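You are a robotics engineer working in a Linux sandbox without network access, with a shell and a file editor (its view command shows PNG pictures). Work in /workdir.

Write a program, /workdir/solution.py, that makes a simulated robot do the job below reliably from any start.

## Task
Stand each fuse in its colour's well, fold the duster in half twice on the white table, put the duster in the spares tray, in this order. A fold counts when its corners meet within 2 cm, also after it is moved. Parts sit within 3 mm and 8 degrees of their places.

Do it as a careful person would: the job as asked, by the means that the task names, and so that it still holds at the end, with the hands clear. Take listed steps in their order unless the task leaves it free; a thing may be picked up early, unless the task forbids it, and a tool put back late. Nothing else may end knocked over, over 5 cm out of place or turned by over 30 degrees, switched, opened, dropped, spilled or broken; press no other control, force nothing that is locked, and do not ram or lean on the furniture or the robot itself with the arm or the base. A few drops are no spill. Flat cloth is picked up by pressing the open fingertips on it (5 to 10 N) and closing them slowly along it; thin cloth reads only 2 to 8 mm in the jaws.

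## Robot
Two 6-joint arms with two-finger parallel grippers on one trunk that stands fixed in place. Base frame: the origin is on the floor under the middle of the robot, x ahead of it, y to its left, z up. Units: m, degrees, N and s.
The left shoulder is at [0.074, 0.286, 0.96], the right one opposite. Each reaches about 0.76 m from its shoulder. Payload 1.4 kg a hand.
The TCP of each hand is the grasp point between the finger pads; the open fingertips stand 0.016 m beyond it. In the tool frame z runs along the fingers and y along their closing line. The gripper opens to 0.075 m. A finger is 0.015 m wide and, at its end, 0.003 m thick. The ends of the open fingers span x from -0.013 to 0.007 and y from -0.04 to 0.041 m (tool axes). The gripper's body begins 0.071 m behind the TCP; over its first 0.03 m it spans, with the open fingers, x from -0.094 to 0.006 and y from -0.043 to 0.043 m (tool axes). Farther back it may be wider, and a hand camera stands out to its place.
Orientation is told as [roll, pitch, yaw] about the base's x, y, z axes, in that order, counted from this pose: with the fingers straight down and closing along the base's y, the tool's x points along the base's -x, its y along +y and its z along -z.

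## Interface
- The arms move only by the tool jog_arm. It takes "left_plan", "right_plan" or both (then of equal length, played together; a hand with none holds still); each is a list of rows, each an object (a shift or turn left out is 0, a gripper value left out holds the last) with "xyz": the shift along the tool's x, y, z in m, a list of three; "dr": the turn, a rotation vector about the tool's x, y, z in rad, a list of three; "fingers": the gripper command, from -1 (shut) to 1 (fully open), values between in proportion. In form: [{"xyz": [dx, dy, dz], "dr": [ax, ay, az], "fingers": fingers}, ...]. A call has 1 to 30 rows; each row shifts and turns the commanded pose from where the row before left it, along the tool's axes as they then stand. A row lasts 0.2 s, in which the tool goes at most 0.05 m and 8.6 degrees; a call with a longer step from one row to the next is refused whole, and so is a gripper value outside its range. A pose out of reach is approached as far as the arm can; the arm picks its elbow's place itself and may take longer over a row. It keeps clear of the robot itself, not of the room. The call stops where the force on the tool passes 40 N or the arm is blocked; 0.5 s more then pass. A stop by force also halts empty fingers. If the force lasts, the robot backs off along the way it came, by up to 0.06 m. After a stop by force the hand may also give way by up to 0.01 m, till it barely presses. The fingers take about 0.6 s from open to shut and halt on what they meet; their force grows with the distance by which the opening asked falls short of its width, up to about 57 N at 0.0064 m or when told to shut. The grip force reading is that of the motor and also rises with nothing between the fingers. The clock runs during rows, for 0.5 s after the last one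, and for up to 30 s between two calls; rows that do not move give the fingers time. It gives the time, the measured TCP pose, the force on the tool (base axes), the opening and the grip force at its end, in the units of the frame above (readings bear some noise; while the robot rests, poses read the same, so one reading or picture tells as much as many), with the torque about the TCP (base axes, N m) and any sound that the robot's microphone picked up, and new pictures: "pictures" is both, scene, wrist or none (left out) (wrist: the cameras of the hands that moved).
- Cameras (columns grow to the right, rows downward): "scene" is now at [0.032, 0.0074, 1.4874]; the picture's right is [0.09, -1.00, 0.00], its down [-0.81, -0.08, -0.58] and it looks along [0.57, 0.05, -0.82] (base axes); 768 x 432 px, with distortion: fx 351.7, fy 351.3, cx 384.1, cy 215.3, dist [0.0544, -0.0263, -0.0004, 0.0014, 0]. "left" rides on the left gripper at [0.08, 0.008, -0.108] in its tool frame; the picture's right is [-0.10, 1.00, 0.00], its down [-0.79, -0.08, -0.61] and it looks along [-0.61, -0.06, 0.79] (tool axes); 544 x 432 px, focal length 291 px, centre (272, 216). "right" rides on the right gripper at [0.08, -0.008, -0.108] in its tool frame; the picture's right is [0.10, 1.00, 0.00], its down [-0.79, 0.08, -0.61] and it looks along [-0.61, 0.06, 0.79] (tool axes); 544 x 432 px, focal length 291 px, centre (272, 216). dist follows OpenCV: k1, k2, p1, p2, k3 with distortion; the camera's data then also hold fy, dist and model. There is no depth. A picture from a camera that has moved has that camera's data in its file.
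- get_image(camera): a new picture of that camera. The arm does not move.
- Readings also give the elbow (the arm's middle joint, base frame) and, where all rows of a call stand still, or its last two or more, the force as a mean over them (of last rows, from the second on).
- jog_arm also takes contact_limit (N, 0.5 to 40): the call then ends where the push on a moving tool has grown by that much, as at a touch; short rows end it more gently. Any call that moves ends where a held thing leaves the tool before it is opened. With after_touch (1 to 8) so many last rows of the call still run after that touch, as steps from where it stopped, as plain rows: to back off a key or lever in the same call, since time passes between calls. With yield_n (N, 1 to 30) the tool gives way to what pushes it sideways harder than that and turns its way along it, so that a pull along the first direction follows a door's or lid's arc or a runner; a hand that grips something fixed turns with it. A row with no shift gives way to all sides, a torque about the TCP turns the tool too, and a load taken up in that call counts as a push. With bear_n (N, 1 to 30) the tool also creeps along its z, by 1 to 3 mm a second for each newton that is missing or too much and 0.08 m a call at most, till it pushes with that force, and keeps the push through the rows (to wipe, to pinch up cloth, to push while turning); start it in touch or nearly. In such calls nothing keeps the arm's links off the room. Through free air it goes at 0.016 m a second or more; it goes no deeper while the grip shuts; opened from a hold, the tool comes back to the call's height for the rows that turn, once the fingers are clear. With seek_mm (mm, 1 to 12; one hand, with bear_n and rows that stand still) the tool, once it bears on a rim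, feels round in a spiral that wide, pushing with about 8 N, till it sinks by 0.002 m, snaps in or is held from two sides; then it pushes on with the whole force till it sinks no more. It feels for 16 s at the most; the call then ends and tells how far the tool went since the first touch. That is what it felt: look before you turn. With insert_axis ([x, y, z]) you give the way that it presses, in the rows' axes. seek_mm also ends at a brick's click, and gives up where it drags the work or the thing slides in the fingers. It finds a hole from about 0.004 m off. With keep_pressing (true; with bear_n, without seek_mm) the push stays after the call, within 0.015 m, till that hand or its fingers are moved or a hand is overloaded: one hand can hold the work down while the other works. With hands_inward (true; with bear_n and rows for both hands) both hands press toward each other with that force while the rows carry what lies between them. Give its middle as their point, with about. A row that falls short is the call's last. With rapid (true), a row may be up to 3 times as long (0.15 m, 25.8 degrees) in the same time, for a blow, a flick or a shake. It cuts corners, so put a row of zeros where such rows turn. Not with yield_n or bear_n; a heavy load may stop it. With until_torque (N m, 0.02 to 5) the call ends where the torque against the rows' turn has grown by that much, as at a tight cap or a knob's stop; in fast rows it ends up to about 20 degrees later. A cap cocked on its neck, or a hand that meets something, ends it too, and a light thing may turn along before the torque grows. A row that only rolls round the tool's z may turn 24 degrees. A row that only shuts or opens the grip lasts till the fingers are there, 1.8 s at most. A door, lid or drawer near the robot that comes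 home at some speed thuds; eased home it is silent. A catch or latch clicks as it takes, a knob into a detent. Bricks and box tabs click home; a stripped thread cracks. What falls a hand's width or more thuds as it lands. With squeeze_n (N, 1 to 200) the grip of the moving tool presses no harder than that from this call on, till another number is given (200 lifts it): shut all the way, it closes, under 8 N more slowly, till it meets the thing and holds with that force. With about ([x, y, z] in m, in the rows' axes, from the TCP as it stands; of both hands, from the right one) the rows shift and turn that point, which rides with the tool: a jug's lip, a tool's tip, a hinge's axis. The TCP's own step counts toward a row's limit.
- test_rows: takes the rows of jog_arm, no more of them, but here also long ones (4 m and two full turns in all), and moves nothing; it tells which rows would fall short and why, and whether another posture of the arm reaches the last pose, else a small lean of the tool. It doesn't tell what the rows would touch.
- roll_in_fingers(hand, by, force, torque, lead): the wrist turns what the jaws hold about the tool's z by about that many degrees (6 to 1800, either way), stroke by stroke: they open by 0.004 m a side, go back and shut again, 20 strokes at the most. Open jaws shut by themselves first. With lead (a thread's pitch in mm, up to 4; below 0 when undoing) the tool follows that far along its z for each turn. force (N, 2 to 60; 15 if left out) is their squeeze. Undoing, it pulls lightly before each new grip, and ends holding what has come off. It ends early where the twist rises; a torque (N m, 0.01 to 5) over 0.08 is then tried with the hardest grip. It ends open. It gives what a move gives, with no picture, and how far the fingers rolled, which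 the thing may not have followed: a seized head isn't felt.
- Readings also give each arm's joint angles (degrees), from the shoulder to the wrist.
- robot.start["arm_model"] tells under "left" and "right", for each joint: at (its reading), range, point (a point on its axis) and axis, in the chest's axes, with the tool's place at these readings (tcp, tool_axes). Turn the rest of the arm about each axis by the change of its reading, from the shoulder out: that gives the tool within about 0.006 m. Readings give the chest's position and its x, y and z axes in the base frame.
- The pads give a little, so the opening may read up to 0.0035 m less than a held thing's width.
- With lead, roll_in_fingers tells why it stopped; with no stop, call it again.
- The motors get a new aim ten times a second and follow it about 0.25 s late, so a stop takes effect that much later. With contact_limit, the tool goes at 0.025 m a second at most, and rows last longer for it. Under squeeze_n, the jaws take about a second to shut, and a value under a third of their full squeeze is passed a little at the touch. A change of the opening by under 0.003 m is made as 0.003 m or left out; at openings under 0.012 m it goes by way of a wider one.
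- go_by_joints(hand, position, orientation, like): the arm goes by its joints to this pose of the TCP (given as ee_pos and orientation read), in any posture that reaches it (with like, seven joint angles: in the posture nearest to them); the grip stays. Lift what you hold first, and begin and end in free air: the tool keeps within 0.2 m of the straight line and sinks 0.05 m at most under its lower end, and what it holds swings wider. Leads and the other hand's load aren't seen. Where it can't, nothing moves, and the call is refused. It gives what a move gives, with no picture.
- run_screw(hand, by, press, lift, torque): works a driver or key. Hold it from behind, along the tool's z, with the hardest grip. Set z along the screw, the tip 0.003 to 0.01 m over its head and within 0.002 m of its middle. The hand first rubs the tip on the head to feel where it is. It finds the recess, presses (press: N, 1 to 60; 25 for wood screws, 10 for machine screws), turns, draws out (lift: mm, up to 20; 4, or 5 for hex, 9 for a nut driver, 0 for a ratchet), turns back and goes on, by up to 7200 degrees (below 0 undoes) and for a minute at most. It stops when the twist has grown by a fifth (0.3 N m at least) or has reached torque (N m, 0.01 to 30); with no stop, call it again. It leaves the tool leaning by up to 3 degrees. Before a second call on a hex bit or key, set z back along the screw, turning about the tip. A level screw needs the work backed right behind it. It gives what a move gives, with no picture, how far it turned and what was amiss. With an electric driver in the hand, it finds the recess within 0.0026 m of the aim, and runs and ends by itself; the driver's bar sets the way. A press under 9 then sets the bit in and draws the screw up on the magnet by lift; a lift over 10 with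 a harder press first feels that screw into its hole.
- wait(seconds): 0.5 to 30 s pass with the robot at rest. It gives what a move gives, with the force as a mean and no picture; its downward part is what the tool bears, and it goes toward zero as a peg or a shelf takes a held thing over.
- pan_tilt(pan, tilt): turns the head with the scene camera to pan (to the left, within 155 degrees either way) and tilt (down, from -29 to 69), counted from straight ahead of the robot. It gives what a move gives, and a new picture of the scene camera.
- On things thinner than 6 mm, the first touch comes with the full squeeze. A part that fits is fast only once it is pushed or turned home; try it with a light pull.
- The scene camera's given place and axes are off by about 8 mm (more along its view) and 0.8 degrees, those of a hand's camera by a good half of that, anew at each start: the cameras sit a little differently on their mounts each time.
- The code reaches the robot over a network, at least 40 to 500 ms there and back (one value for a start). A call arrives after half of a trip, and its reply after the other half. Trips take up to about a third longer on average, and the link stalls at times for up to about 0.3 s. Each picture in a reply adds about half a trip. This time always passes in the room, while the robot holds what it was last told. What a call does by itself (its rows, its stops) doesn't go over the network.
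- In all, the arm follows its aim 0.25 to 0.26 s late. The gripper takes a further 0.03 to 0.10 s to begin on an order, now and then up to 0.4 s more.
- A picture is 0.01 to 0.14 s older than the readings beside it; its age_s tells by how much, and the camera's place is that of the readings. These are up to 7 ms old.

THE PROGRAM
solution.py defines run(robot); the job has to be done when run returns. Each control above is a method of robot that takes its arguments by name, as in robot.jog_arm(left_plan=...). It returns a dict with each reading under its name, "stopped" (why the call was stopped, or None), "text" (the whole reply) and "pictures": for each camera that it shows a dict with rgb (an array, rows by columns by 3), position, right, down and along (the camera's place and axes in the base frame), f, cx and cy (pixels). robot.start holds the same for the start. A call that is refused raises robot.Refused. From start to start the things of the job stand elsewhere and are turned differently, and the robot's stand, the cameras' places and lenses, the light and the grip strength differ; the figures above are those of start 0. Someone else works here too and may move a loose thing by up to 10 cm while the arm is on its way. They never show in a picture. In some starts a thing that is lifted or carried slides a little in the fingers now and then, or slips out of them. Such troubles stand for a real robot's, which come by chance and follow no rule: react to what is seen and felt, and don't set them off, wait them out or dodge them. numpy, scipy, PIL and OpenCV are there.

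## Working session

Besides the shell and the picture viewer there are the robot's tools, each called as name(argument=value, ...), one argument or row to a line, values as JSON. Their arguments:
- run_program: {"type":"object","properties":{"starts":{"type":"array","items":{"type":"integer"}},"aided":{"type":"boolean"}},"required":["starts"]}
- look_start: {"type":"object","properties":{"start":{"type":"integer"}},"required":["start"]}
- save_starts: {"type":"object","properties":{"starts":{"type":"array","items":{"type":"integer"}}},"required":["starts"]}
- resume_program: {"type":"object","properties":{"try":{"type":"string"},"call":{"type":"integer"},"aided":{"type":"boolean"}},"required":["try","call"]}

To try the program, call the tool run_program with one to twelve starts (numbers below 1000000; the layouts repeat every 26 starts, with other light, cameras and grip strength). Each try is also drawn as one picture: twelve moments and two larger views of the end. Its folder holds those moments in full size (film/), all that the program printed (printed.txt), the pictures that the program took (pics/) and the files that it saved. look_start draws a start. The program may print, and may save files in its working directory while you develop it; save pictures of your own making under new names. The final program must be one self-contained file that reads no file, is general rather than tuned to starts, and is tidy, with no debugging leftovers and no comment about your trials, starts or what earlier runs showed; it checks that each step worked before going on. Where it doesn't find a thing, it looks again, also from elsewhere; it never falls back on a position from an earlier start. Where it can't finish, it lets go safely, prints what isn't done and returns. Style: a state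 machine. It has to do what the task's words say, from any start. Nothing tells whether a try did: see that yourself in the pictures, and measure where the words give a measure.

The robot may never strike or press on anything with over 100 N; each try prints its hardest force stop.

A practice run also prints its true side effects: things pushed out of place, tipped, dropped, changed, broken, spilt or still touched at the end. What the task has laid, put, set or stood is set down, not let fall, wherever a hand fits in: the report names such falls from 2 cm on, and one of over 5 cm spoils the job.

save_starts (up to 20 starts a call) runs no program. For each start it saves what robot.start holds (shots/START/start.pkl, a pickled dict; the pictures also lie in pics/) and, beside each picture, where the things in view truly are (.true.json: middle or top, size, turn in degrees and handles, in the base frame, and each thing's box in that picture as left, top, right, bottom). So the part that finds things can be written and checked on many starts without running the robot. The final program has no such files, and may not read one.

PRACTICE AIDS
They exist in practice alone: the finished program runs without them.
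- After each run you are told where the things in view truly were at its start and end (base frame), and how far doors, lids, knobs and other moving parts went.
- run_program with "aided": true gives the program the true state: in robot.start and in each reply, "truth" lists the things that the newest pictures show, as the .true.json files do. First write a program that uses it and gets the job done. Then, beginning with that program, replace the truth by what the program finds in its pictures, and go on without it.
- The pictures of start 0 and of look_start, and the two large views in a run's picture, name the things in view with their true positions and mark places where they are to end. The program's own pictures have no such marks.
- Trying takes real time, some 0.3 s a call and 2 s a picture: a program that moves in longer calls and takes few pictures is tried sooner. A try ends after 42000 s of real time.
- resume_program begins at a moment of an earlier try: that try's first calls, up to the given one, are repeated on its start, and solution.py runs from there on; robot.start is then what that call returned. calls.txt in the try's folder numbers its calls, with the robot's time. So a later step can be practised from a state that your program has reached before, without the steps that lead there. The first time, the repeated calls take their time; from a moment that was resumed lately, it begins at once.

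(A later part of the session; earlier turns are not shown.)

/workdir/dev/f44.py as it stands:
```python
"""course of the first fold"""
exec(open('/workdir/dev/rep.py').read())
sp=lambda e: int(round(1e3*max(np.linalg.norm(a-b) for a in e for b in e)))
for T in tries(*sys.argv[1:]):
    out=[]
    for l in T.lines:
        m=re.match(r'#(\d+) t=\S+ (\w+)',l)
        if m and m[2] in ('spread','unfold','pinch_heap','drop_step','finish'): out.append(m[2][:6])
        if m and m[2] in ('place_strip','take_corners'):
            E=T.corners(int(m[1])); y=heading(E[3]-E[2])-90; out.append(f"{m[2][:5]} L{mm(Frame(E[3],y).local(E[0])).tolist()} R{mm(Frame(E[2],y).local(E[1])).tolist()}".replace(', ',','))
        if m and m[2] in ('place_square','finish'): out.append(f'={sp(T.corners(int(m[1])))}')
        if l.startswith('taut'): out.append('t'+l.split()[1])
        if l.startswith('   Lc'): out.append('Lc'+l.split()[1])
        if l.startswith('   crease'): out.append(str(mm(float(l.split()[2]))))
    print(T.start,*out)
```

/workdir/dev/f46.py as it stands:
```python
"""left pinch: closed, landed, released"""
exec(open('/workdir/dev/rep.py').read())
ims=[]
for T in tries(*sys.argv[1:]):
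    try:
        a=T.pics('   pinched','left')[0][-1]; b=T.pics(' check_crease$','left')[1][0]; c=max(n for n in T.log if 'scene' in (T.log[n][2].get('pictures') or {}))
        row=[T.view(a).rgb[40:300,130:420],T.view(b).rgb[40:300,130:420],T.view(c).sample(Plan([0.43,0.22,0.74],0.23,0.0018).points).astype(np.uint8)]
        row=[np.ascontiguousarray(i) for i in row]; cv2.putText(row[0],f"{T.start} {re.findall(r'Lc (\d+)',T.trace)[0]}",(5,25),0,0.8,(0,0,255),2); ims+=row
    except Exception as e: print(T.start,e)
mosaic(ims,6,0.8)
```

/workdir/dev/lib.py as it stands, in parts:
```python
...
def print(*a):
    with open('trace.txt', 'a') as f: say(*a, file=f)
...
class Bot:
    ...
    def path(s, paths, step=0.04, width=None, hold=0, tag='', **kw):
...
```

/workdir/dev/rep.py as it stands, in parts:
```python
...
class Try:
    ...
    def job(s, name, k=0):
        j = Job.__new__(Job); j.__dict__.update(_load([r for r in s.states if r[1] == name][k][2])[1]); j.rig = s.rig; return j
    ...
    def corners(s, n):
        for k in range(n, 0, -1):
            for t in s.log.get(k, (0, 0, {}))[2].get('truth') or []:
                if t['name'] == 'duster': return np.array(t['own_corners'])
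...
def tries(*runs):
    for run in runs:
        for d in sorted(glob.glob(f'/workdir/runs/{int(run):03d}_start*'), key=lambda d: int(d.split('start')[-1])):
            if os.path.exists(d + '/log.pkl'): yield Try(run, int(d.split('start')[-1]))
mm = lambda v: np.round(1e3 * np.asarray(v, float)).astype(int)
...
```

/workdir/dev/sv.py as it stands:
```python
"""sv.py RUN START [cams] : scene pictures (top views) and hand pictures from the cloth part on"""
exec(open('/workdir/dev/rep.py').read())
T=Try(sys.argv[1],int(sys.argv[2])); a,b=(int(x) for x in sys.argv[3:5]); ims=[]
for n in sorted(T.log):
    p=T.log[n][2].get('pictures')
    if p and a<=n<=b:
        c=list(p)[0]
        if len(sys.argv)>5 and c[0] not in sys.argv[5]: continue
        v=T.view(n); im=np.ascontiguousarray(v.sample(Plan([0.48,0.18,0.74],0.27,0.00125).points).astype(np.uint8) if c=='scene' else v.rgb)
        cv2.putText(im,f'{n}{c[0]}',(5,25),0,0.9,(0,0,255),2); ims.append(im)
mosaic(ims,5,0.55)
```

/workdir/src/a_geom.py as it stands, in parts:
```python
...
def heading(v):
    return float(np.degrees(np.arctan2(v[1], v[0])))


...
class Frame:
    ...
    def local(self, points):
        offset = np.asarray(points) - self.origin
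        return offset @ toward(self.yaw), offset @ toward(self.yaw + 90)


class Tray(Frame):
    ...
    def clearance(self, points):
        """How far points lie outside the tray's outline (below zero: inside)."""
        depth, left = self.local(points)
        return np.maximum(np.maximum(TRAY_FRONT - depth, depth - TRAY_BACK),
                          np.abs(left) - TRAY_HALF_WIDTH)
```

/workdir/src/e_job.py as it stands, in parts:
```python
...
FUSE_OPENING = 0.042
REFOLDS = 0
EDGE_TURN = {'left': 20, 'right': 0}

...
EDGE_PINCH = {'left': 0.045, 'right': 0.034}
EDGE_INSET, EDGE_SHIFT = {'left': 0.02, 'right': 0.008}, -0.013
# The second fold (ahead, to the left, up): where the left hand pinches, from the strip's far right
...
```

run_program(
  starts=[1352,1356,1372,1362,1458,1359,1367,1354,1383,1287,2036,1551],
  aided=true,
)

```text
start 1352: the program ran to its end; ended at 173 s after 83 calls; force stops 0; side effects: none; picture: runs/134_start1352/film.png
truly, at the start (base frame, m): green spare fuse middle [0.397, -0.263, 0.769], turned -96.0 degrees; red spare fuse middle [0.496, -0.064, 0.769], turned -45.0 degrees; blue spare fuse middle [0.402, -0.377, 0.769], turned -85.0 degrees; yellow spare fuse middle [0.382, -0.162, 0.769], turned -106.0 degrees; white spare fuse middle [0.405, -0.336, 0.769], turned -78.0 degrees; duster middle [0.502, 0.25, 0.762], its own corners [[0.434, 0.33, 0.741], [0.428, 0.2, 0.768], [0.493, 0.147, 0.741], [0.597, 0.379, 0.741]], 29% lying open; white table top [0.581, 0.05, 0.74], turned -77.0 degrees; spares tray top [0.642, -0.243, 0.744], turned -77.0 degrees; spares tray middle [0.612, -0.25, 0.755], turned -77.0 degrees
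truly, at the end (base frame, m): green spare fuse middle [0.397, -0.263, 0.769], turned -96.0 degrees; red spare fuse middle [0.496, -0.064, 0.769], turned -45.0 degrees; blue spare fuse middle [0.402, -0.377, 0.769], turned -85.0 degrees; yellow spare fuse middle [0.382, -0.162, 0.769], turned -106.0 degrees; white spare fuse middle [0.405, -0.336, 0.769], turned -78.0 degrees; duster middle [0.447, 0.167, 0.742], its own corners [[0.377, 0.357, 0.754], [0.345, -0.006, 0.751], [0.343, -0.015, 0.741], [0.374, 0.353, 0.741]], 51% lying open; white table top [0.581, 0.05, 0.74], turned -77.0 degrees; spares tray top [0.642, -0.243, 0.744], turned -77.0 degrees; spares tray middle [0.612, -0.25, 0.755], turned -77.0 degrees
Not done: stand the fuses in their wells; fold the duster twice; put the duster in the tray

start 1356: the program ran to its end; ended at 166 s after 79 calls; force stops 0; side effects: none; picture: runs/134_start1356/film.png
truly, at the start (base frame, m): green spare fuse middle [0.323, -0.283, 0.769], turned -110.0 degrees; red spare fuse middle [0.284, -0.19, 0.769], turned -66.0 degrees; blue spare fuse middle [0.373, -0.461, 0.769], turned -56.0 degrees; yellow spare fuse middle [0.292, -0.111, 0.769], turned -104.0 degrees; white spare fuse middle [0.33, -0.337, 0.769], turned -80.0 degrees; duster middle [0.428, 0.215, 0.762], its own corners [[0.36, 0.296, 0.741], [0.353, 0.166, 0.768], [0.418, 0.112, 0.741], [0.524, 0.343, 0.741]], 29% lying open; white table top [0.504, 0.014, 0.74], turned -78.0 degrees; spares tray top [0.563, -0.28, 0.744], turned -78.0 degrees; spares tray middle [0.532, -0.286, 0.755], turned -78.0 degrees
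truly, at the end (base frame, m): green spare fuse middle [0.323, -0.283, 0.769], turned -110.0 degrees; red spare fuse middle [0.284, -0.19, 0.769], turned -66.0 degrees; blue spare fuse middle [0.373, -0.461, 0.769], turned -56.0 degrees; yellow spare fuse middle [0.292, -0.111, 0.769], turned -104.0 degrees; white spare fuse middle [0.33, -0.337, 0.769], turned -80.0 degrees; duster middle [0.41, 0.158, 0.742], its own corners [[0.345, 0.353, 0.752], [0.304, -0.013, 0.752], [0.294, -0.015, 0.741], [0.345, 0.345, 0.747]], 52% lying open; white table top [0.504, 0.014, 0.74], turned -78.0 degrees; spares tray top [0.563, -0.28, 0.744], turned -78.0 degrees; spares tray middle [0.532, -0.286, 0.755], turned -78.0 degrees
Not done: stand the fuses in their wells; fold the duster twice; put the duster in the tray

start 1372: the program ran to its end; ended at 187 s after 83 calls; force stops 0; side effects: none; picture: runs/134_start1372/film.png
truly, at the start (base frame, m): green spare fuse middle [0.308, -0.295, 0.769], turned -72.0 degrees; red spare fuse middle [0.418, -0.094, 0.769], turned -107.0 degrees; blue spare fuse middle [0.345, -0.399, 0.769], turned -73.0 degrees; yellow spare fuse middle [0.317, -0.187, 0.769], turned -72.0 degrees; white spare fuse middle [0.325, -0.34, 0.769], turned -91.0 degrees; duster middle [0.437, 0.219, 0.762], its own corners [[0.37, 0.3, 0.741], [0.363, 0.17, 0.768], [0.428, 0.116, 0.741], [0.533, 0.347, 0.741]], 29% lying open; white table top [0.515, 0.019, 0.74], turned -78.0 degrees; spares tray top [0.575, -0.275, 0.744], turned -78.0 degrees; spares tray middle [0.545, -0.281, 0.755], turned -78.0 degrees
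truly, at the end (base frame, m): green spare fuse middle [0.308, -0.295, 0.769], turned -72.0 degrees; red spare fuse middle [0.418, -0.094, 0.769], turned -107.0 degrees; blue spare fuse middle [0.345, -0.399, 0.769], turned -73.0 degrees; yellow spare fuse middle [0.317, -0.187, 0.769], turned -72.0 degrees; white spare fuse middle [0.325, -0.34, 0.769], turned -91.0 degrees; duster middle [0.43, 0.137, 0.742], its own corners [[0.342, 0.32, 0.746], [0.345, -0.047, 0.752], [0.329, -0.043, 0.741], [0.351, 0.326, 0.741]], 52% lying open; white table top [0.515, 0.019, 0.74], turned -78.0 degrees; spares tray top [0.575, -0.275, 0.744], turned -78.0 degrees; spares tray middle [0.545, -0.281, 0.755], turned -78.0 degrees
Not done: stand the fuses in their wells; fold the duster twice; put the duster in the tray

start 1362: the program ran to its end; ended at 177 s after 81 calls; force stops 0; side effects: none; picture: runs/134_start1362/film.png
truly, at the start (base frame, m): green spare fuse middle [0.333, -0.297, 0.769], turned -60.0 degrees; red spare fuse middle [0.296, -0.118, 0.769], turned -77.0 degrees; blue spare fuse middle [0.362, -0.415, 0.769], turned -109.0 degrees; yellow spare fuse middle [0.31, -0.249, 0.769], turned -71.0 degrees; white spare fuse middle [0.34, -0.364, 0.769], turned -54.0 degrees; duster middle [0.413, 0.233, 0.762], its own corners [[0.342, 0.309, 0.741], [0.342, 0.179, 0.768], [0.41, 0.129, 0.741], [0.502, 0.366, 0.741]], 29% lying open; white table top [0.501, 0.037, 0.74], turned -75.0 degrees; spares tray top [0.577, -0.254, 0.744], turned -75.0 degrees; spares tray middle [0.547, -0.262, 0.755], turned -75.0 degrees
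truly, at the end (base frame, m): green spare fuse middle [0.333, -0.297, 0.769], turned -60.0 degrees; red spare fuse middle [0.296, -0.118, 0.769], turned -77.0 degrees; blue spare fuse middle [0.362, -0.415, 0.769], turned -109.0 degrees; yellow spare fuse middle [0.31, -0.249, 0.769], turned -71.0 degrees; white spare fuse middle [0.34, -0.364, 0.769], turned -54.0 degrees; duster middle [0.381, 0.16, 0.742], its own corners [[0.311, 0.346, 0.763], [0.283, -0.012, 0.752], [0.278, -0.022, 0.741], [0.306, 0.346, 0.752]], 51% lying open; white table top [0.501, 0.037, 0.74], turned -75.0 degrees; spares tray top [0.577, -0.254, 0.744], turned -75.0 degrees; spares tray middle [0.547, -0.262, 0.755], turned -75.0 degrees
Not done: stand the fuses in their wells; fold the duster twice; put the duster in the tray

start 1458: the program ran to its end; ended at 152 s after 83 calls; force stops 0; side effects: none; picture: runs/134_start1458/film.png
truly, at the start (base frame, m): green spare fuse middle [0.388, -0.235, 0.769], turned -63.0 degrees; red spare fuse middle [0.471, -0.045, 0.769], turned -35.0 degrees; blue spare fuse middle [0.535, -0.426, 0.769], turned -95.0 degrees; yellow spare fuse middle [0.379, -0.176, 0.769], turned -88.0 degrees; white spare fuse middle [0.423, -0.347, 0.769], turned -59.0 degrees; duster middle [0.492, 0.272, 0.762], its own corners [[0.421, 0.349, 0.741], [0.42, 0.219, 0.768], [0.487, 0.169, 0.741], [0.581, 0.404, 0.741]], 29% lying open; white table top [0.579, 0.076, 0.74], turned -75.0 degrees; spares tray top [0.653, -0.215, 0.744], turned -75.0 degrees; spares tray middle [0.623, -0.223, 0.755], turned -75.0 degrees
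truly, at the end (base frame, m): green spare fuse middle [0.388, -0.235, 0.769], turned -63.0 degrees; red spare fuse middle [0.471, -0.045, 0.769], turned -35.0 degrees; blue spare fuse middle [0.535, -0.426, 0.769], turned -95.0 degrees; yellow spare fuse middle [0.379, -0.176, 0.769], turned -88.0 degrees; white spare fuse middle [0.423, -0.347, 0.769], turned -59.0 degrees; duster middle [0.449, 0.165, 0.742], its own corners [[0.342, 0.332, 0.746], [0.361, -0.022, 0.75], [0.366, -0.017, 0.741], [0.378, 0.351, 0.741]], 53% lying open; white table top [0.579, 0.076, 0.74], turned -75.0 degrees; spares tray top [0.653, -0.215, 0.744], turned -75.0 degrees; spares tray middle [0.623, -0.223, 0.755], turned -75.0 degrees
Not done: stand the fuses in their wells; fold the duster twice; put the duster in the tray

start 1359: the program ran to its end; ended at 177 s after 82 calls; force stops 0; side effects: none; picture: runs/134_start1359/film.png
truly, at the start (base frame, m): green spare fuse middle [0.346, -0.268, 0.769], turned -77.0 degrees; red spare fuse middle [0.345, -0.072, 0.769], turned -89.0 degrees; blue spare fuse middle [0.474, -0.442, 0.769], turned -98.0 degrees; yellow spare fuse middle [0.299, -0.18, 0.769], turned -73.0 degrees; white spare fuse middle [0.337, -0.315, 0.769], turned -67.0 degrees; duster middle [0.425, 0.256, 0.762], its own corners [[0.354, 0.333, 0.741], [0.354, 0.203, 0.768], [0.421, 0.153, 0.741], [0.514, 0.389, 0.741]], 29% lying open; white table top [0.513, 0.06, 0.74], turned -75.0 degrees; spares tray top [0.589, -0.23, 0.744], turned -75.0 degrees; spares tray middle [0.559, -0.238, 0.755], turned -75.0 degrees
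truly, at the end (base frame, m): green spare fuse middle [0.346, -0.268, 0.769], turned -77.0 degrees; red spare fuse middle [0.345, -0.071, 0.769], turned -90.0 degrees; blue spare fuse middle [0.474, -0.442, 0.769], turned -98.0 degrees; yellow spare fuse middle [0.299, -0.18, 0.769], turned -73.0 degrees; white spare fuse middle [0.337, -0.315, 0.769], turned -67.0 degrees; duster middle [0.433, 0.143, 0.742], its own corners [[0.341, 0.324, 0.742], [0.348, -0.039, 0.75], [0.342, -0.043, 0.741], [0.344, 0.322, 0.741]], 51% lying open; white table top [0.513, 0.06, 0.74], turned -75.0 degrees; spares tray top [0.589, -0.23, 0.744], turned -75.0 degrees; spares tray middle [0.559, -0.238, 0.755], turned -75.0 degrees
Not done: stand the fuses in their wells; fold the duster twice; put the duster in the tray

start 1367: the program ran to its end; ended at 162 s after 81 calls; force stops 0; side effects: none; picture: runs/134_start1367/film.png
truly, at the start (base frame, m): green spare fuse middle [0.32, -0.288, 0.769], turned -56.0 degrees; red spare fuse middle [0.3, -0.082, 0.769], turned -102.0 degrees; blue spare fuse middle [0.361, -0.422, 0.769], turned -104.0 degrees; yellow spare fuse middle [0.318, -0.231, 0.769], turned -62.0 degrees; white spare fuse middle [0.347, -0.367, 0.769], turned -88.0 degrees; duster middle [0.415, 0.23, 0.762], its own corners [[0.344, 0.307, 0.741], [0.344, 0.177, 0.768], [0.411, 0.127, 0.741], [0.504, 0.363, 0.741]], 29% lying open; white table top [0.503, 0.034, 0.74], turned -75.0 degrees; spares tray top [0.578, -0.256, 0.744], turned -75.0 degrees; spares tray middle [0.548, -0.264, 0.755], turned -75.0 degrees
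truly, at the end (base frame, m): green spare fuse middle [0.32, -0.288, 0.769], turned -56.0 degrees; red spare fuse middle [0.301, -0.081, 0.769], turned -102.0 degrees; blue spare fuse middle [0.361, -0.422, 0.769], turned -104.0 degrees; yellow spare fuse middle [0.318, -0.231, 0.769], turned -62.0 degrees; white spare fuse middle [0.347, -0.367, 0.769], turned -88.0 degrees; duster middle [0.409, 0.121, 0.742], its own corners [[0.337, 0.314, 0.748], [0.309, -0.055, 0.752], [0.301, -0.056, 0.741], [0.341, 0.311, 0.741]], 52% lying open; white table top [0.503, 0.034, 0.74], turned -75.0 degrees; spares tray top [0.578, -0.256, 0.744], turned -75.0 degrees; spares tray middle [0.548, -0.264, 0.755], turned -75.0 degrees
Not done: stand the fuses in their wells; fold the duster twice; put the duster in the tray

start 1354: the program ran to its end; ended at 258 s after 110 calls; force stops 0; side effects: none; picture: runs/134_start1354/film.png
truly, at the start (base frame, m): green spare fuse middle [0.388, -0.235, 0.769], turned -63.0 degrees; red spare fuse middle [0.471, -0.045, 0.769], turned -35.0 degrees; blue spare fuse middle [0.535, -0.426, 0.769], turned -95.0 degrees; yellow spare fuse middle [0.379, -0.176, 0.769], turned -88.0 degrees; white spare fuse middle [0.423, -0.347, 0.769], turned -59.0 degrees; duster middle [0.492, 0.272, 0.762], its own corners [[0.421, 0.349, 0.741], [0.42, 0.219, 0.768], [0.487, 0.169, 0.741], [0.581, 0.404, 0.741]], 29% lying open; white table top [0.579, 0.076, 0.74], turned -75.0 degrees; spares tray top [0.653, -0.215, 0.744], turned -75.0 degrees; spares tray middle [0.623, -0.223, 0.755], turned -75.0 degrees
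truly, at the end (base frame, m): green spare fuse middle [0.388, -0.235, 0.769], turned -63.0 degrees; red spare fuse middle [0.471, -0.045, 0.769], turned -35.0 degrees; blue spare fuse middle [0.535, -0.426, 0.769], turned -95.0 degrees; yellow spare fuse middle [0.379, -0.176, 0.769], turned -88.0 degrees; white spare fuse middle [0.423, -0.347, 0.769], turned -59.0 degrees; duster middle [0.549, 0.235, 0.747], its own corners [[0.598, 0.367, 0.741], [0.645, 0.083, 0.761], [0.372, 0.056, 0.741], [0.469, 0.392, 0.741]], 56% lying open; white table top [0.579, 0.076, 0.74], turned -75.0 degrees; spares tray top [0.653, -0.215, 0.744], turned -75.0 degrees; spares tray middle [0.623, -0.223, 0.755], turned -75.0 degrees
Not done: stand the fuses in their wells; fold the duster twice; put the duster in the tray

start 1383: the program ran to its end; ended at 232 s after 118 calls; force stops 0; side effects: none; picture: runs/134_start1383/film.png
truly, at the start (base frame, m): green spare fuse middle [0.278, -0.343, 0.769], turned -86.0 degrees; red spare fuse middle [0.401, -0.155, 0.769], turned -119.0 degrees; blue spare fuse middle [0.302, -0.462, 0.769], turned -82.0 degrees; yellow spare fuse middle [0.286, -0.249, 0.769], turned -69.0 degrees; white spare fuse middle [0.277, -0.414, 0.769], turned -82.0 degrees; duster middle [0.454, 0.16, 0.762], its own corners [[0.396, 0.248, 0.741], [0.374, 0.119, 0.768], [0.433, 0.059, 0.741], [0.563, 0.277, 0.741]], 29% lying open; white table top [0.508, -0.048, 0.74], turned -84.0 degrees; spares tray top [0.534, -0.346, 0.744], turned -84.0 degrees; spares tray middle [0.503, -0.35, 0.755], turned -84.0 degrees
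truly, at the end (base frame, m): green spare fuse middle [0.278, -0.343, 0.769], turned -86.0 degrees; red spare fuse middle [0.401, -0.155, 0.769], turned -119.0 degrees; blue spare fuse middle [0.302, -0.462, 0.769], turned -82.0 degrees; yellow spare fuse middle [0.286, -0.249, 0.769], turned -69.0 degrees; white spare fuse middle [0.277, -0.414, 0.769], turned -82.0 degrees; duster middle [0.593, 0.187, 0.743], its own corners [[0.543, 0.365, 0.747], [0.553, -0.006, 0.75], [0.464, 0.009, 0.741], [0.492, 0.377, 0.741]], 58% lying open; white table top [0.508, -0.048, 0.74], turned -84.0 degrees; spares tray top [0.534, -0.346, 0.744], turned -84.0 degrees; spares tray middle [0.503, -0.35, 0.755], turned -84.0 degrees
Not done: stand the fuses in their wells; fold the duster twice; put the duster in the tray

start 1287: the program ran to its end; ended at 196 s after 83 calls; force stops 0; side effects: none; picture: runs/134_start1287/film.png
truly, at the start (base frame, m): green spare fuse middle [0.347, -0.313, 0.769], turned -78.0 degrees; red spare fuse middle [0.381, -0.116, 0.769], turned -55.0 degrees; blue spare fuse middle [0.384, -0.422, 0.769], turned -68.0 degrees; yellow spare fuse middle [0.3, -0.123, 0.769], turned -52.0 degrees; white spare fuse middle [0.33, -0.269, 0.769], turned -44.0 degrees; duster middle [0.439, 0.206, 0.762], its own corners [[0.367, 0.283, 0.741], [0.368, 0.153, 0.768], [0.435, 0.103, 0.741], [0.528, 0.339, 0.741]], 29% lying open; white table top [0.527, 0.011, 0.74], turned -75.0 degrees; spares tray top [0.603, -0.28, 0.744], turned -75.0 degrees; spares tray middle [0.573, -0.288, 0.755], turned -75.0 degrees
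truly, at the end (base frame, m): green spare fuse middle [0.347, -0.313, 0.769], turned -78.0 degrees; red spare fuse middle [0.381, -0.116, 0.769], turned -55.0 degrees; blue spare fuse middle [0.384, -0.422, 0.769], turned -68.0 degrees; yellow spare fuse middle [0.3, -0.123, 0.769], turned -52.0 degrees; white spare fuse middle [0.33, -0.269, 0.769], turned -44.0 degrees; duster middle [0.43, 0.127, 0.742], its own corners [[0.361, 0.319, 0.749], [0.329, -0.047, 0.754], [0.317, -0.049, 0.741], [0.365, 0.318, 0.741]], 52% lying open; white table top [0.527, 0.011, 0.74], turned -75.0 degrees; spares tray top [0.603, -0.28, 0.744], turned -75.0 degrees; spares tray middle [0.573, -0.288, 0.755], turned -75.0 degrees
Not done: stand the fuses in their wells; fold the duster twice; put the duster in the tray

start 2036: the program ran to its end; ended at 160 s after 82 calls; force stops 0; side effects: none; picture: runs/134_start2036/film.png
truly, at the start (base frame, m): green spare fuse middle [0.317, -0.218, 0.769], turned -60.0 degrees; red spare fuse middle [0.285, -0.092, 0.769], turned -85.0 degrees; blue spare fuse middle [0.364, -0.336, 0.769], turned -61.0 degrees; yellow spare fuse middle [0.292, -0.138, 0.769], turned -83.0 degrees; white spare fuse middle [0.337, -0.283, 0.769], turned -91.0 degrees; duster middle [0.402, 0.316, 0.762], its own corners [[0.329, 0.391, 0.741], [0.331, 0.261, 0.768], [0.4, 0.212, 0.741], [0.488, 0.45, 0.741]], 29% lying open; white table top [0.493, 0.121, 0.74], turned -74.0 degrees; spares tray top [0.575, -0.167, 0.744], turned -74.0 degrees; spares tray middle [0.545, -0.176, 0.755], turned -74.0 degrees
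truly, at the end (base frame, m): green spare fuse middle [0.317, -0.218, 0.769], turned -60.0 degrees; red spare fuse middle [0.285, -0.092, 0.769], turned -85.0 degrees; blue spare fuse middle [0.364, -0.336, 0.769], turned -61.0 degrees; yellow spare fuse middle [0.292, -0.138, 0.769], turned -83.0 degrees; white spare fuse middle [0.337, -0.283, 0.769], turned -91.0 degrees; duster middle [0.437, 0.14, 0.742], its own corners [[0.336, 0.319, 0.743], [0.362, -0.045, 0.753], [0.354, -0.051, 0.741], [0.338, 0.316, 0.741]], 51% lying open; white table top [0.493, 0.121, 0.74], turned -74.0 degrees; spares tray top [0.575, -0.167, 0.744], turned -74.0 degrees; spares tray middle [0.545, -0.176, 0.755], turned -74.0 degrees
Not done: stand the fuses in their wells; fold the duster twice; put the duster in the tray

start 1551: the program ran to its end; ended at 160 s after 83 calls; force stops 0; side effects: none; picture: runs/134_start1551/film.png
truly, at the start (base frame, m): green spare fuse middle [0.344, -0.306, 0.769], turned -85.0 degrees; red spare fuse middle [0.368, -0.11, 0.769], turned -98.0 degrees; blue spare fuse middle [0.382, -0.433, 0.769], turned -71.0 degrees; yellow spare fuse middle [0.324, -0.259, 0.769], turned -60.0 degrees; white spare fuse middle [0.365, -0.375, 0.769], turned -80.0 degrees; duster middle [0.441, 0.207, 0.762], its own corners [[0.371, 0.285, 0.741], [0.369, 0.155, 0.768], [0.436, 0.104, 0.741], [0.532, 0.338, 0.741]], 29% lying open; white table top [0.526, 0.01, 0.74], turned -76.0 degrees; spares tray top [0.597, -0.282, 0.744], turned -76.0 degrees; spares tray middle [0.567, -0.29, 0.755], turned -76.0 degrees
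truly, at the end (base frame, m): green spare fuse middle [0.344, -0.306, 0.769], turned -85.0 degrees; red spare fuse middle [0.368, -0.11, 0.769], turned -98.0 degrees; blue spare fuse middle [0.382, -0.433, 0.769], turned -71.0 degrees; yellow spare fuse middle [0.324, -0.259, 0.769], turned -60.0 degrees; white spare fuse middle [0.365, -0.375, 0.769], turned -80.0 degrees; duster middle [0.424, 0.14, 0.742], its own corners [[0.339, 0.327, 0.745], [0.333, -0.04, 0.751], [0.321, -0.04, 0.741], [0.348, 0.328, 0.741]], 51% lying open; white table top [0.526, 0.01, 0.74], turned -76.0 degrees; spares tray top [0.597, -0.282, 0.744], turned -76.0 degrees; spares tray middle [0.567, -0.29, 0.755], turned -76.0 degrees
Not done: stand the fuses in their wells; fold the duster twice; put the duster in the tray
```

```bash
cd /workdir; R=$(ls runs | tail -1 | cut -c1-3); python dev/f44.py $R; python dev/f46.py $R
```

```text
1287 pinch_ spread t352 Lc215 148 194 place L[-4,0] R[12,4]
1352 pinch_ spread t344 Lc204 175 185 place L[3,4] R[1,9]
1354 pinch_ spread spread spread pinch_ spread spread spread pinch_ drop_s pinch_
1356 pinch_ spread t347 Lc221 179 189 place L[-1,8] R[10,3]
1359 pinch_ spread t350 Lc224 175 189 place L[-3,2] R[6,4]
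1362 pinch_ spread t351 Lc247 181 188 place L[5,0] R[4,10]
1367 pinch_ spread t352 Lc235 178 190 place L[-4,3] R[8,2]
1372 pinch_ spread t354 Lc219 193 193 place L[-9,-7] R[16,-3]
1383 pinch_ spread t351 Lc217 196 203 pinch_ spread pinch_ drop_s pinch_
1458 pinch_ spread t344 Lc194 166 175 place L[-35,-20] R[-5,-5]
1551 pinch_ spread t348 Lc225 171 193 place L[-9,-2] R[12,1]
2036 pinch_ spread t345 Lc219 178 190 place L[-2,3] R[8,6]
1354 list index out of range
```

View /tmp/a.png

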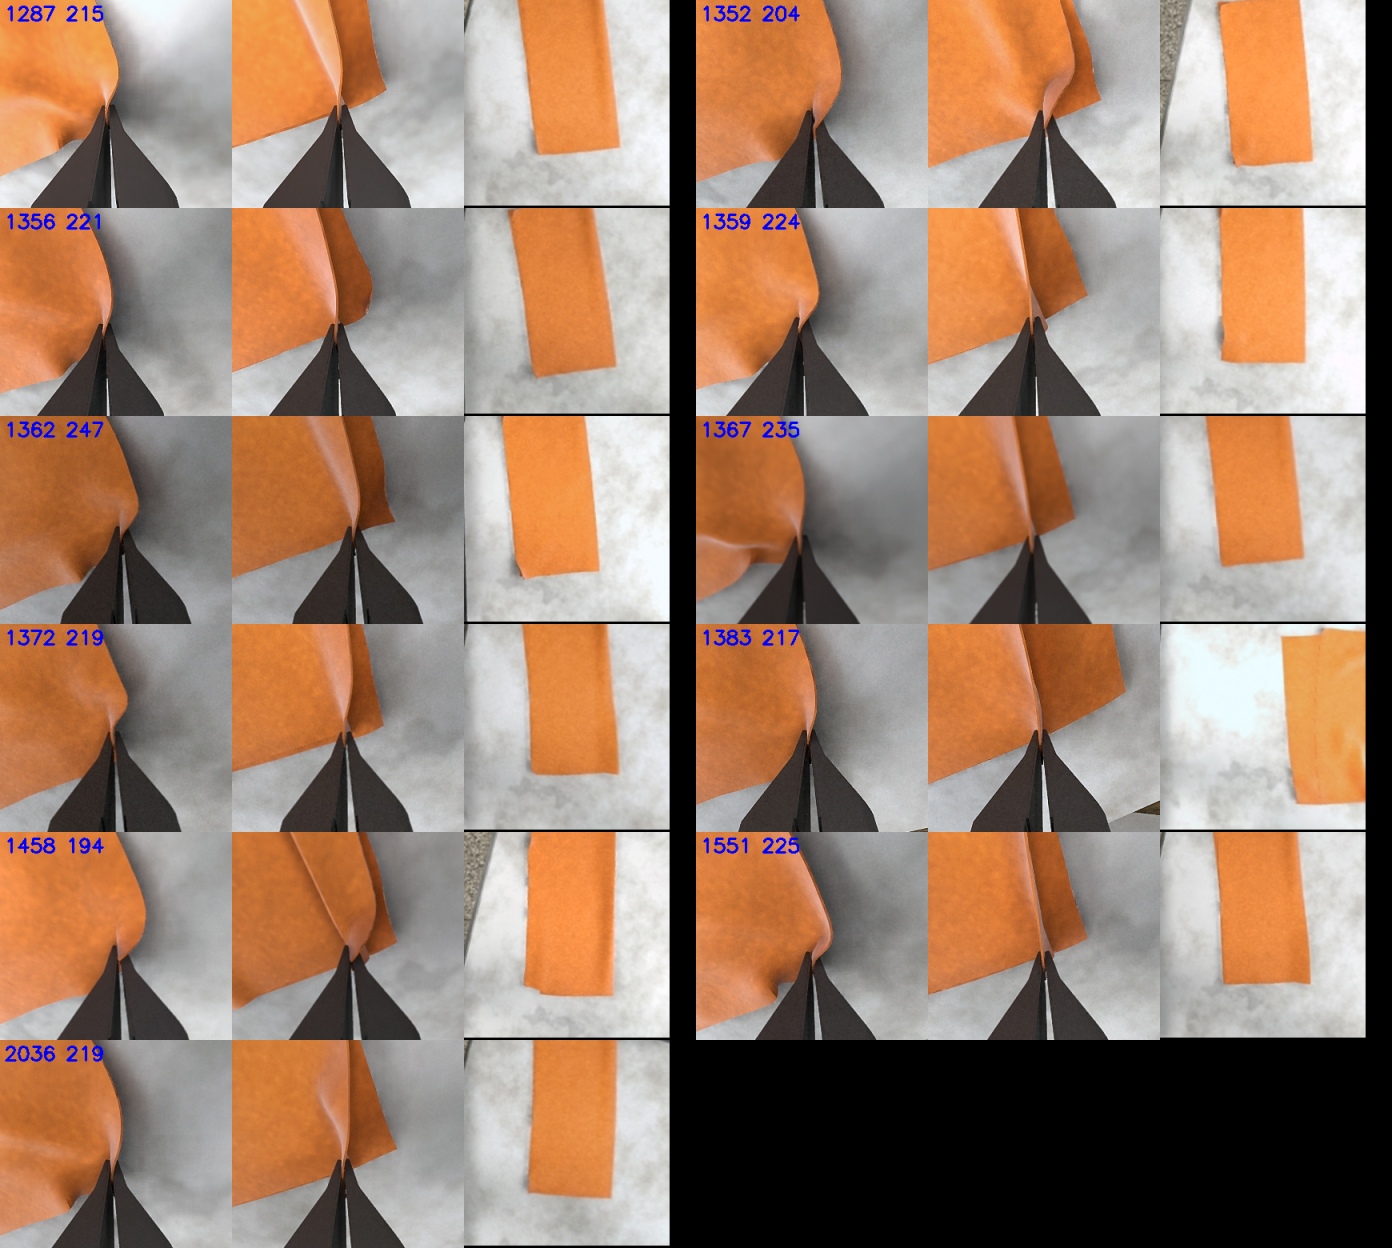

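```bash
cd /workdir && cat > dev/f47.py <<'E'
"""where the lower half lands"""
exec(open('/workdir/dev/rep.py').read())
R=[]
for T in tries(*sys.argv[1:]):
  try:
    n=int([s for s in T.states if s[1]=='fold_back'][0][0]); j=T.job('fold_back'); C=T.corners(n+1)
    R.append([T.start,*mm(j.bench.local(C[3])),*mm(j.bench.local(C[2])),round(heading(C[3]-C[2])-90-j.bench.yaw),mm(j.tray.clearance(C[2]))])
  except Exception as e: pass
print(np.percentile(R,[0,10,50,90,100],axis=0).round().astype(int)[:,1:])
E
python dev/f47.py 134; python dev/f47.py 120 121 122; grep -E "closed|near edge|survey |corner" runs/134_start1354/trace.txt | head -14 | cut -c1-170;  python dev/sv.py 134 1354 20 75
```

```text
[[  -4  141   10 -224   -6   47]
 [  22  144   19 -223   -3  123]
 [  35  156   60 -209    2  157]
 [  73  178   74 -191    5  180]
 [  74  185   77 -180    6  233]]
[[  25  162   15 -202  -22   75]
 [  30  172   26 -197   -6  153]
 [  65  197   59 -170   -2  196]
 [ 102  224   76 -142    1  240]
 [ 196  254   89  -87    4  322]]
survey [0.4461 0.1693 0.7358] 16.65 size 0.1996 0.1749 1.087
  corner left ([569.1 401.7 735.8], [5 -8 0], 0, 0.7539)
  corner right ([467.8 164.2 735.8], [-3 -8 0], 6, 0.6963)
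   closed {left: (2.7, 8, [-4 -0 0]), right: (1.6, 36, [-5 1 -0])}
   near edge 0.3509 0.09614
   near edge 0.3593 0.08898
survey [0.2948 0.0521 0.7358] 1.685 size 0.3697 0.3397 1.014
  corner left ([336.5 403.5 731.8], [-1 -12 0], 3, 0.592)
  corner right ([294.1 55 728.2], [-2 -5 0], 0, 0.8705)
   closed {left: (7.4, 0, [-2 -2 0]), right: (0, 0, [-2 -1 0])}
  corner right ([280.1 65.1 733.9], [-16 5 0], 0, 0.9621)
   closed {right: (2, 0, [-5 -3 -0])}
   near edge 0.3529 0.02023
   near edge 0.3508 0.0243
```

View /tmp/a.png

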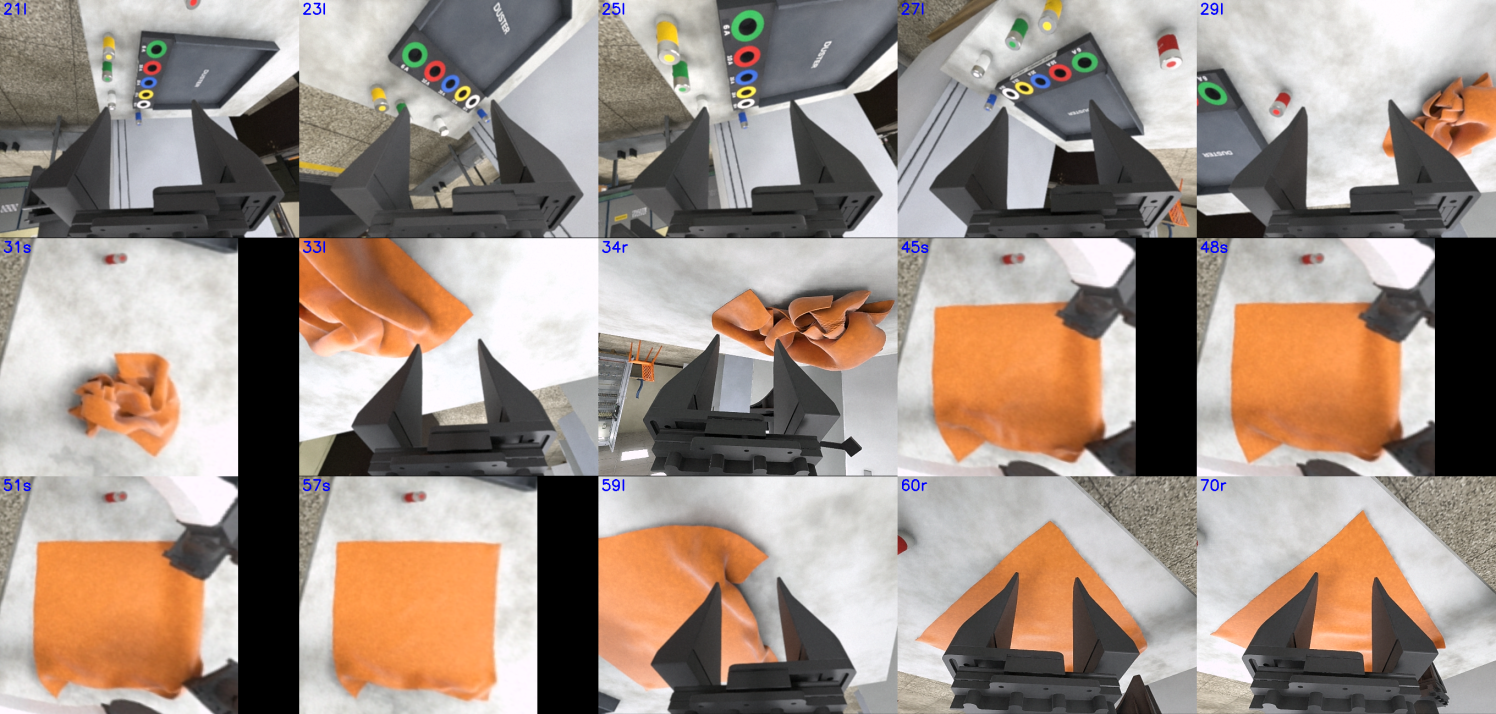

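```bash
cd /workdir && python - <<'E'
import glob,re,os
import collections
c=collections.Counter()
for d in sorted(glob.glob('runs/*')):
    r=int(os.path.basename(d)[:3])
    if r<79 or not os.path.exists(d+'/trace.txt'): continue
    t=open(d+'/trace.txt').read()
    if ' lift_heap' not in t or ' choose_places' not in t: continue
    t=t.split(' pinch_edge')[0]; s=len(re.findall(r' spread\n',t)); p=len(re.findall(r' pinch_heap\n',t)); c[r>=120,s,p]+=1
    if s>1 or p>1: print(os.path.basename(d),s,p,[(round(float(a)*1e3),round(float(b)*1e3)) for a,b in re.findall(r'near edge (\S+) (\S+)',t)][:3],re.findall(r'closed \{left: \(([\d.]+)',t)[:1]) if r>=120 else 0
print(sorted(c.items()))
E
sed -i "s/EDGE_TURN = {'left': 20/EDGE_TURN = {'left': 16/; s/^REFOLDS = 0/REFOLDS = 3/; s/{'left': 0.02, 'right': 0.008}, -0.013/{'left': 0.02, 'right': 0.005}, -0.013/" src/e_job.py && python dev/build.py extra=w1 stop=take_corners
```

```text
120_start1354 3 1 [(354, 8), (356, 8)] ['2.3']
120_start1375 3 4 [(294, 82), (320, 81)] ['2']
121_start1352 3 4 [(266, 70), (284, 76)] ['2.5']
121_start1354 3 4 [(282, 71), (296, 70)] ['2.7']
121_start1357 3 3 [(303, 84), (302, 82)] ['3.1']
121_start1375 3 4 [(351, 79), (324, 78)] ['4.3']
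121_start1378 3 4 [(300, 73), (304, 73)] ['2.6']
121_start1380 3 4 [(307, 73), (311, 73)] ['2.3']
121_start1382 3 4 [(318, 61), (302, 75)] ['2.9']
121_start1383 2 1 [(346, 92), (372, 11)] ['2.2']
121_start1453 3 4 [(273, 76), (297, 83)] ['1.9']
122_start1461 1 2 [(369, 18)] ['2.2']
122_start1466 3 1 [(358, 6), (357, 6)] ['5.4']
132_start1566 2 1 [(334, 107), (361, 12)] ['5.4']
134_start1354 6 4 [(351, 96), (359, 89), (353, 20)] ['2.7']
[((False, 1, 1), 97), ((False, 1, 2), 4), ((False, 1, 4), 2), ((False, 2, 2), 1), ((False, 2, 4), 2), ((True, 1, 1), 69), ((True, 1, 2), 1), ((True, 2, 1), 2), ((True, 3, 1), 2), ((True, 3, 3), 1), ((True, 3, 4), 8), ((True, 6, 4), 1)]
2142 lines
```

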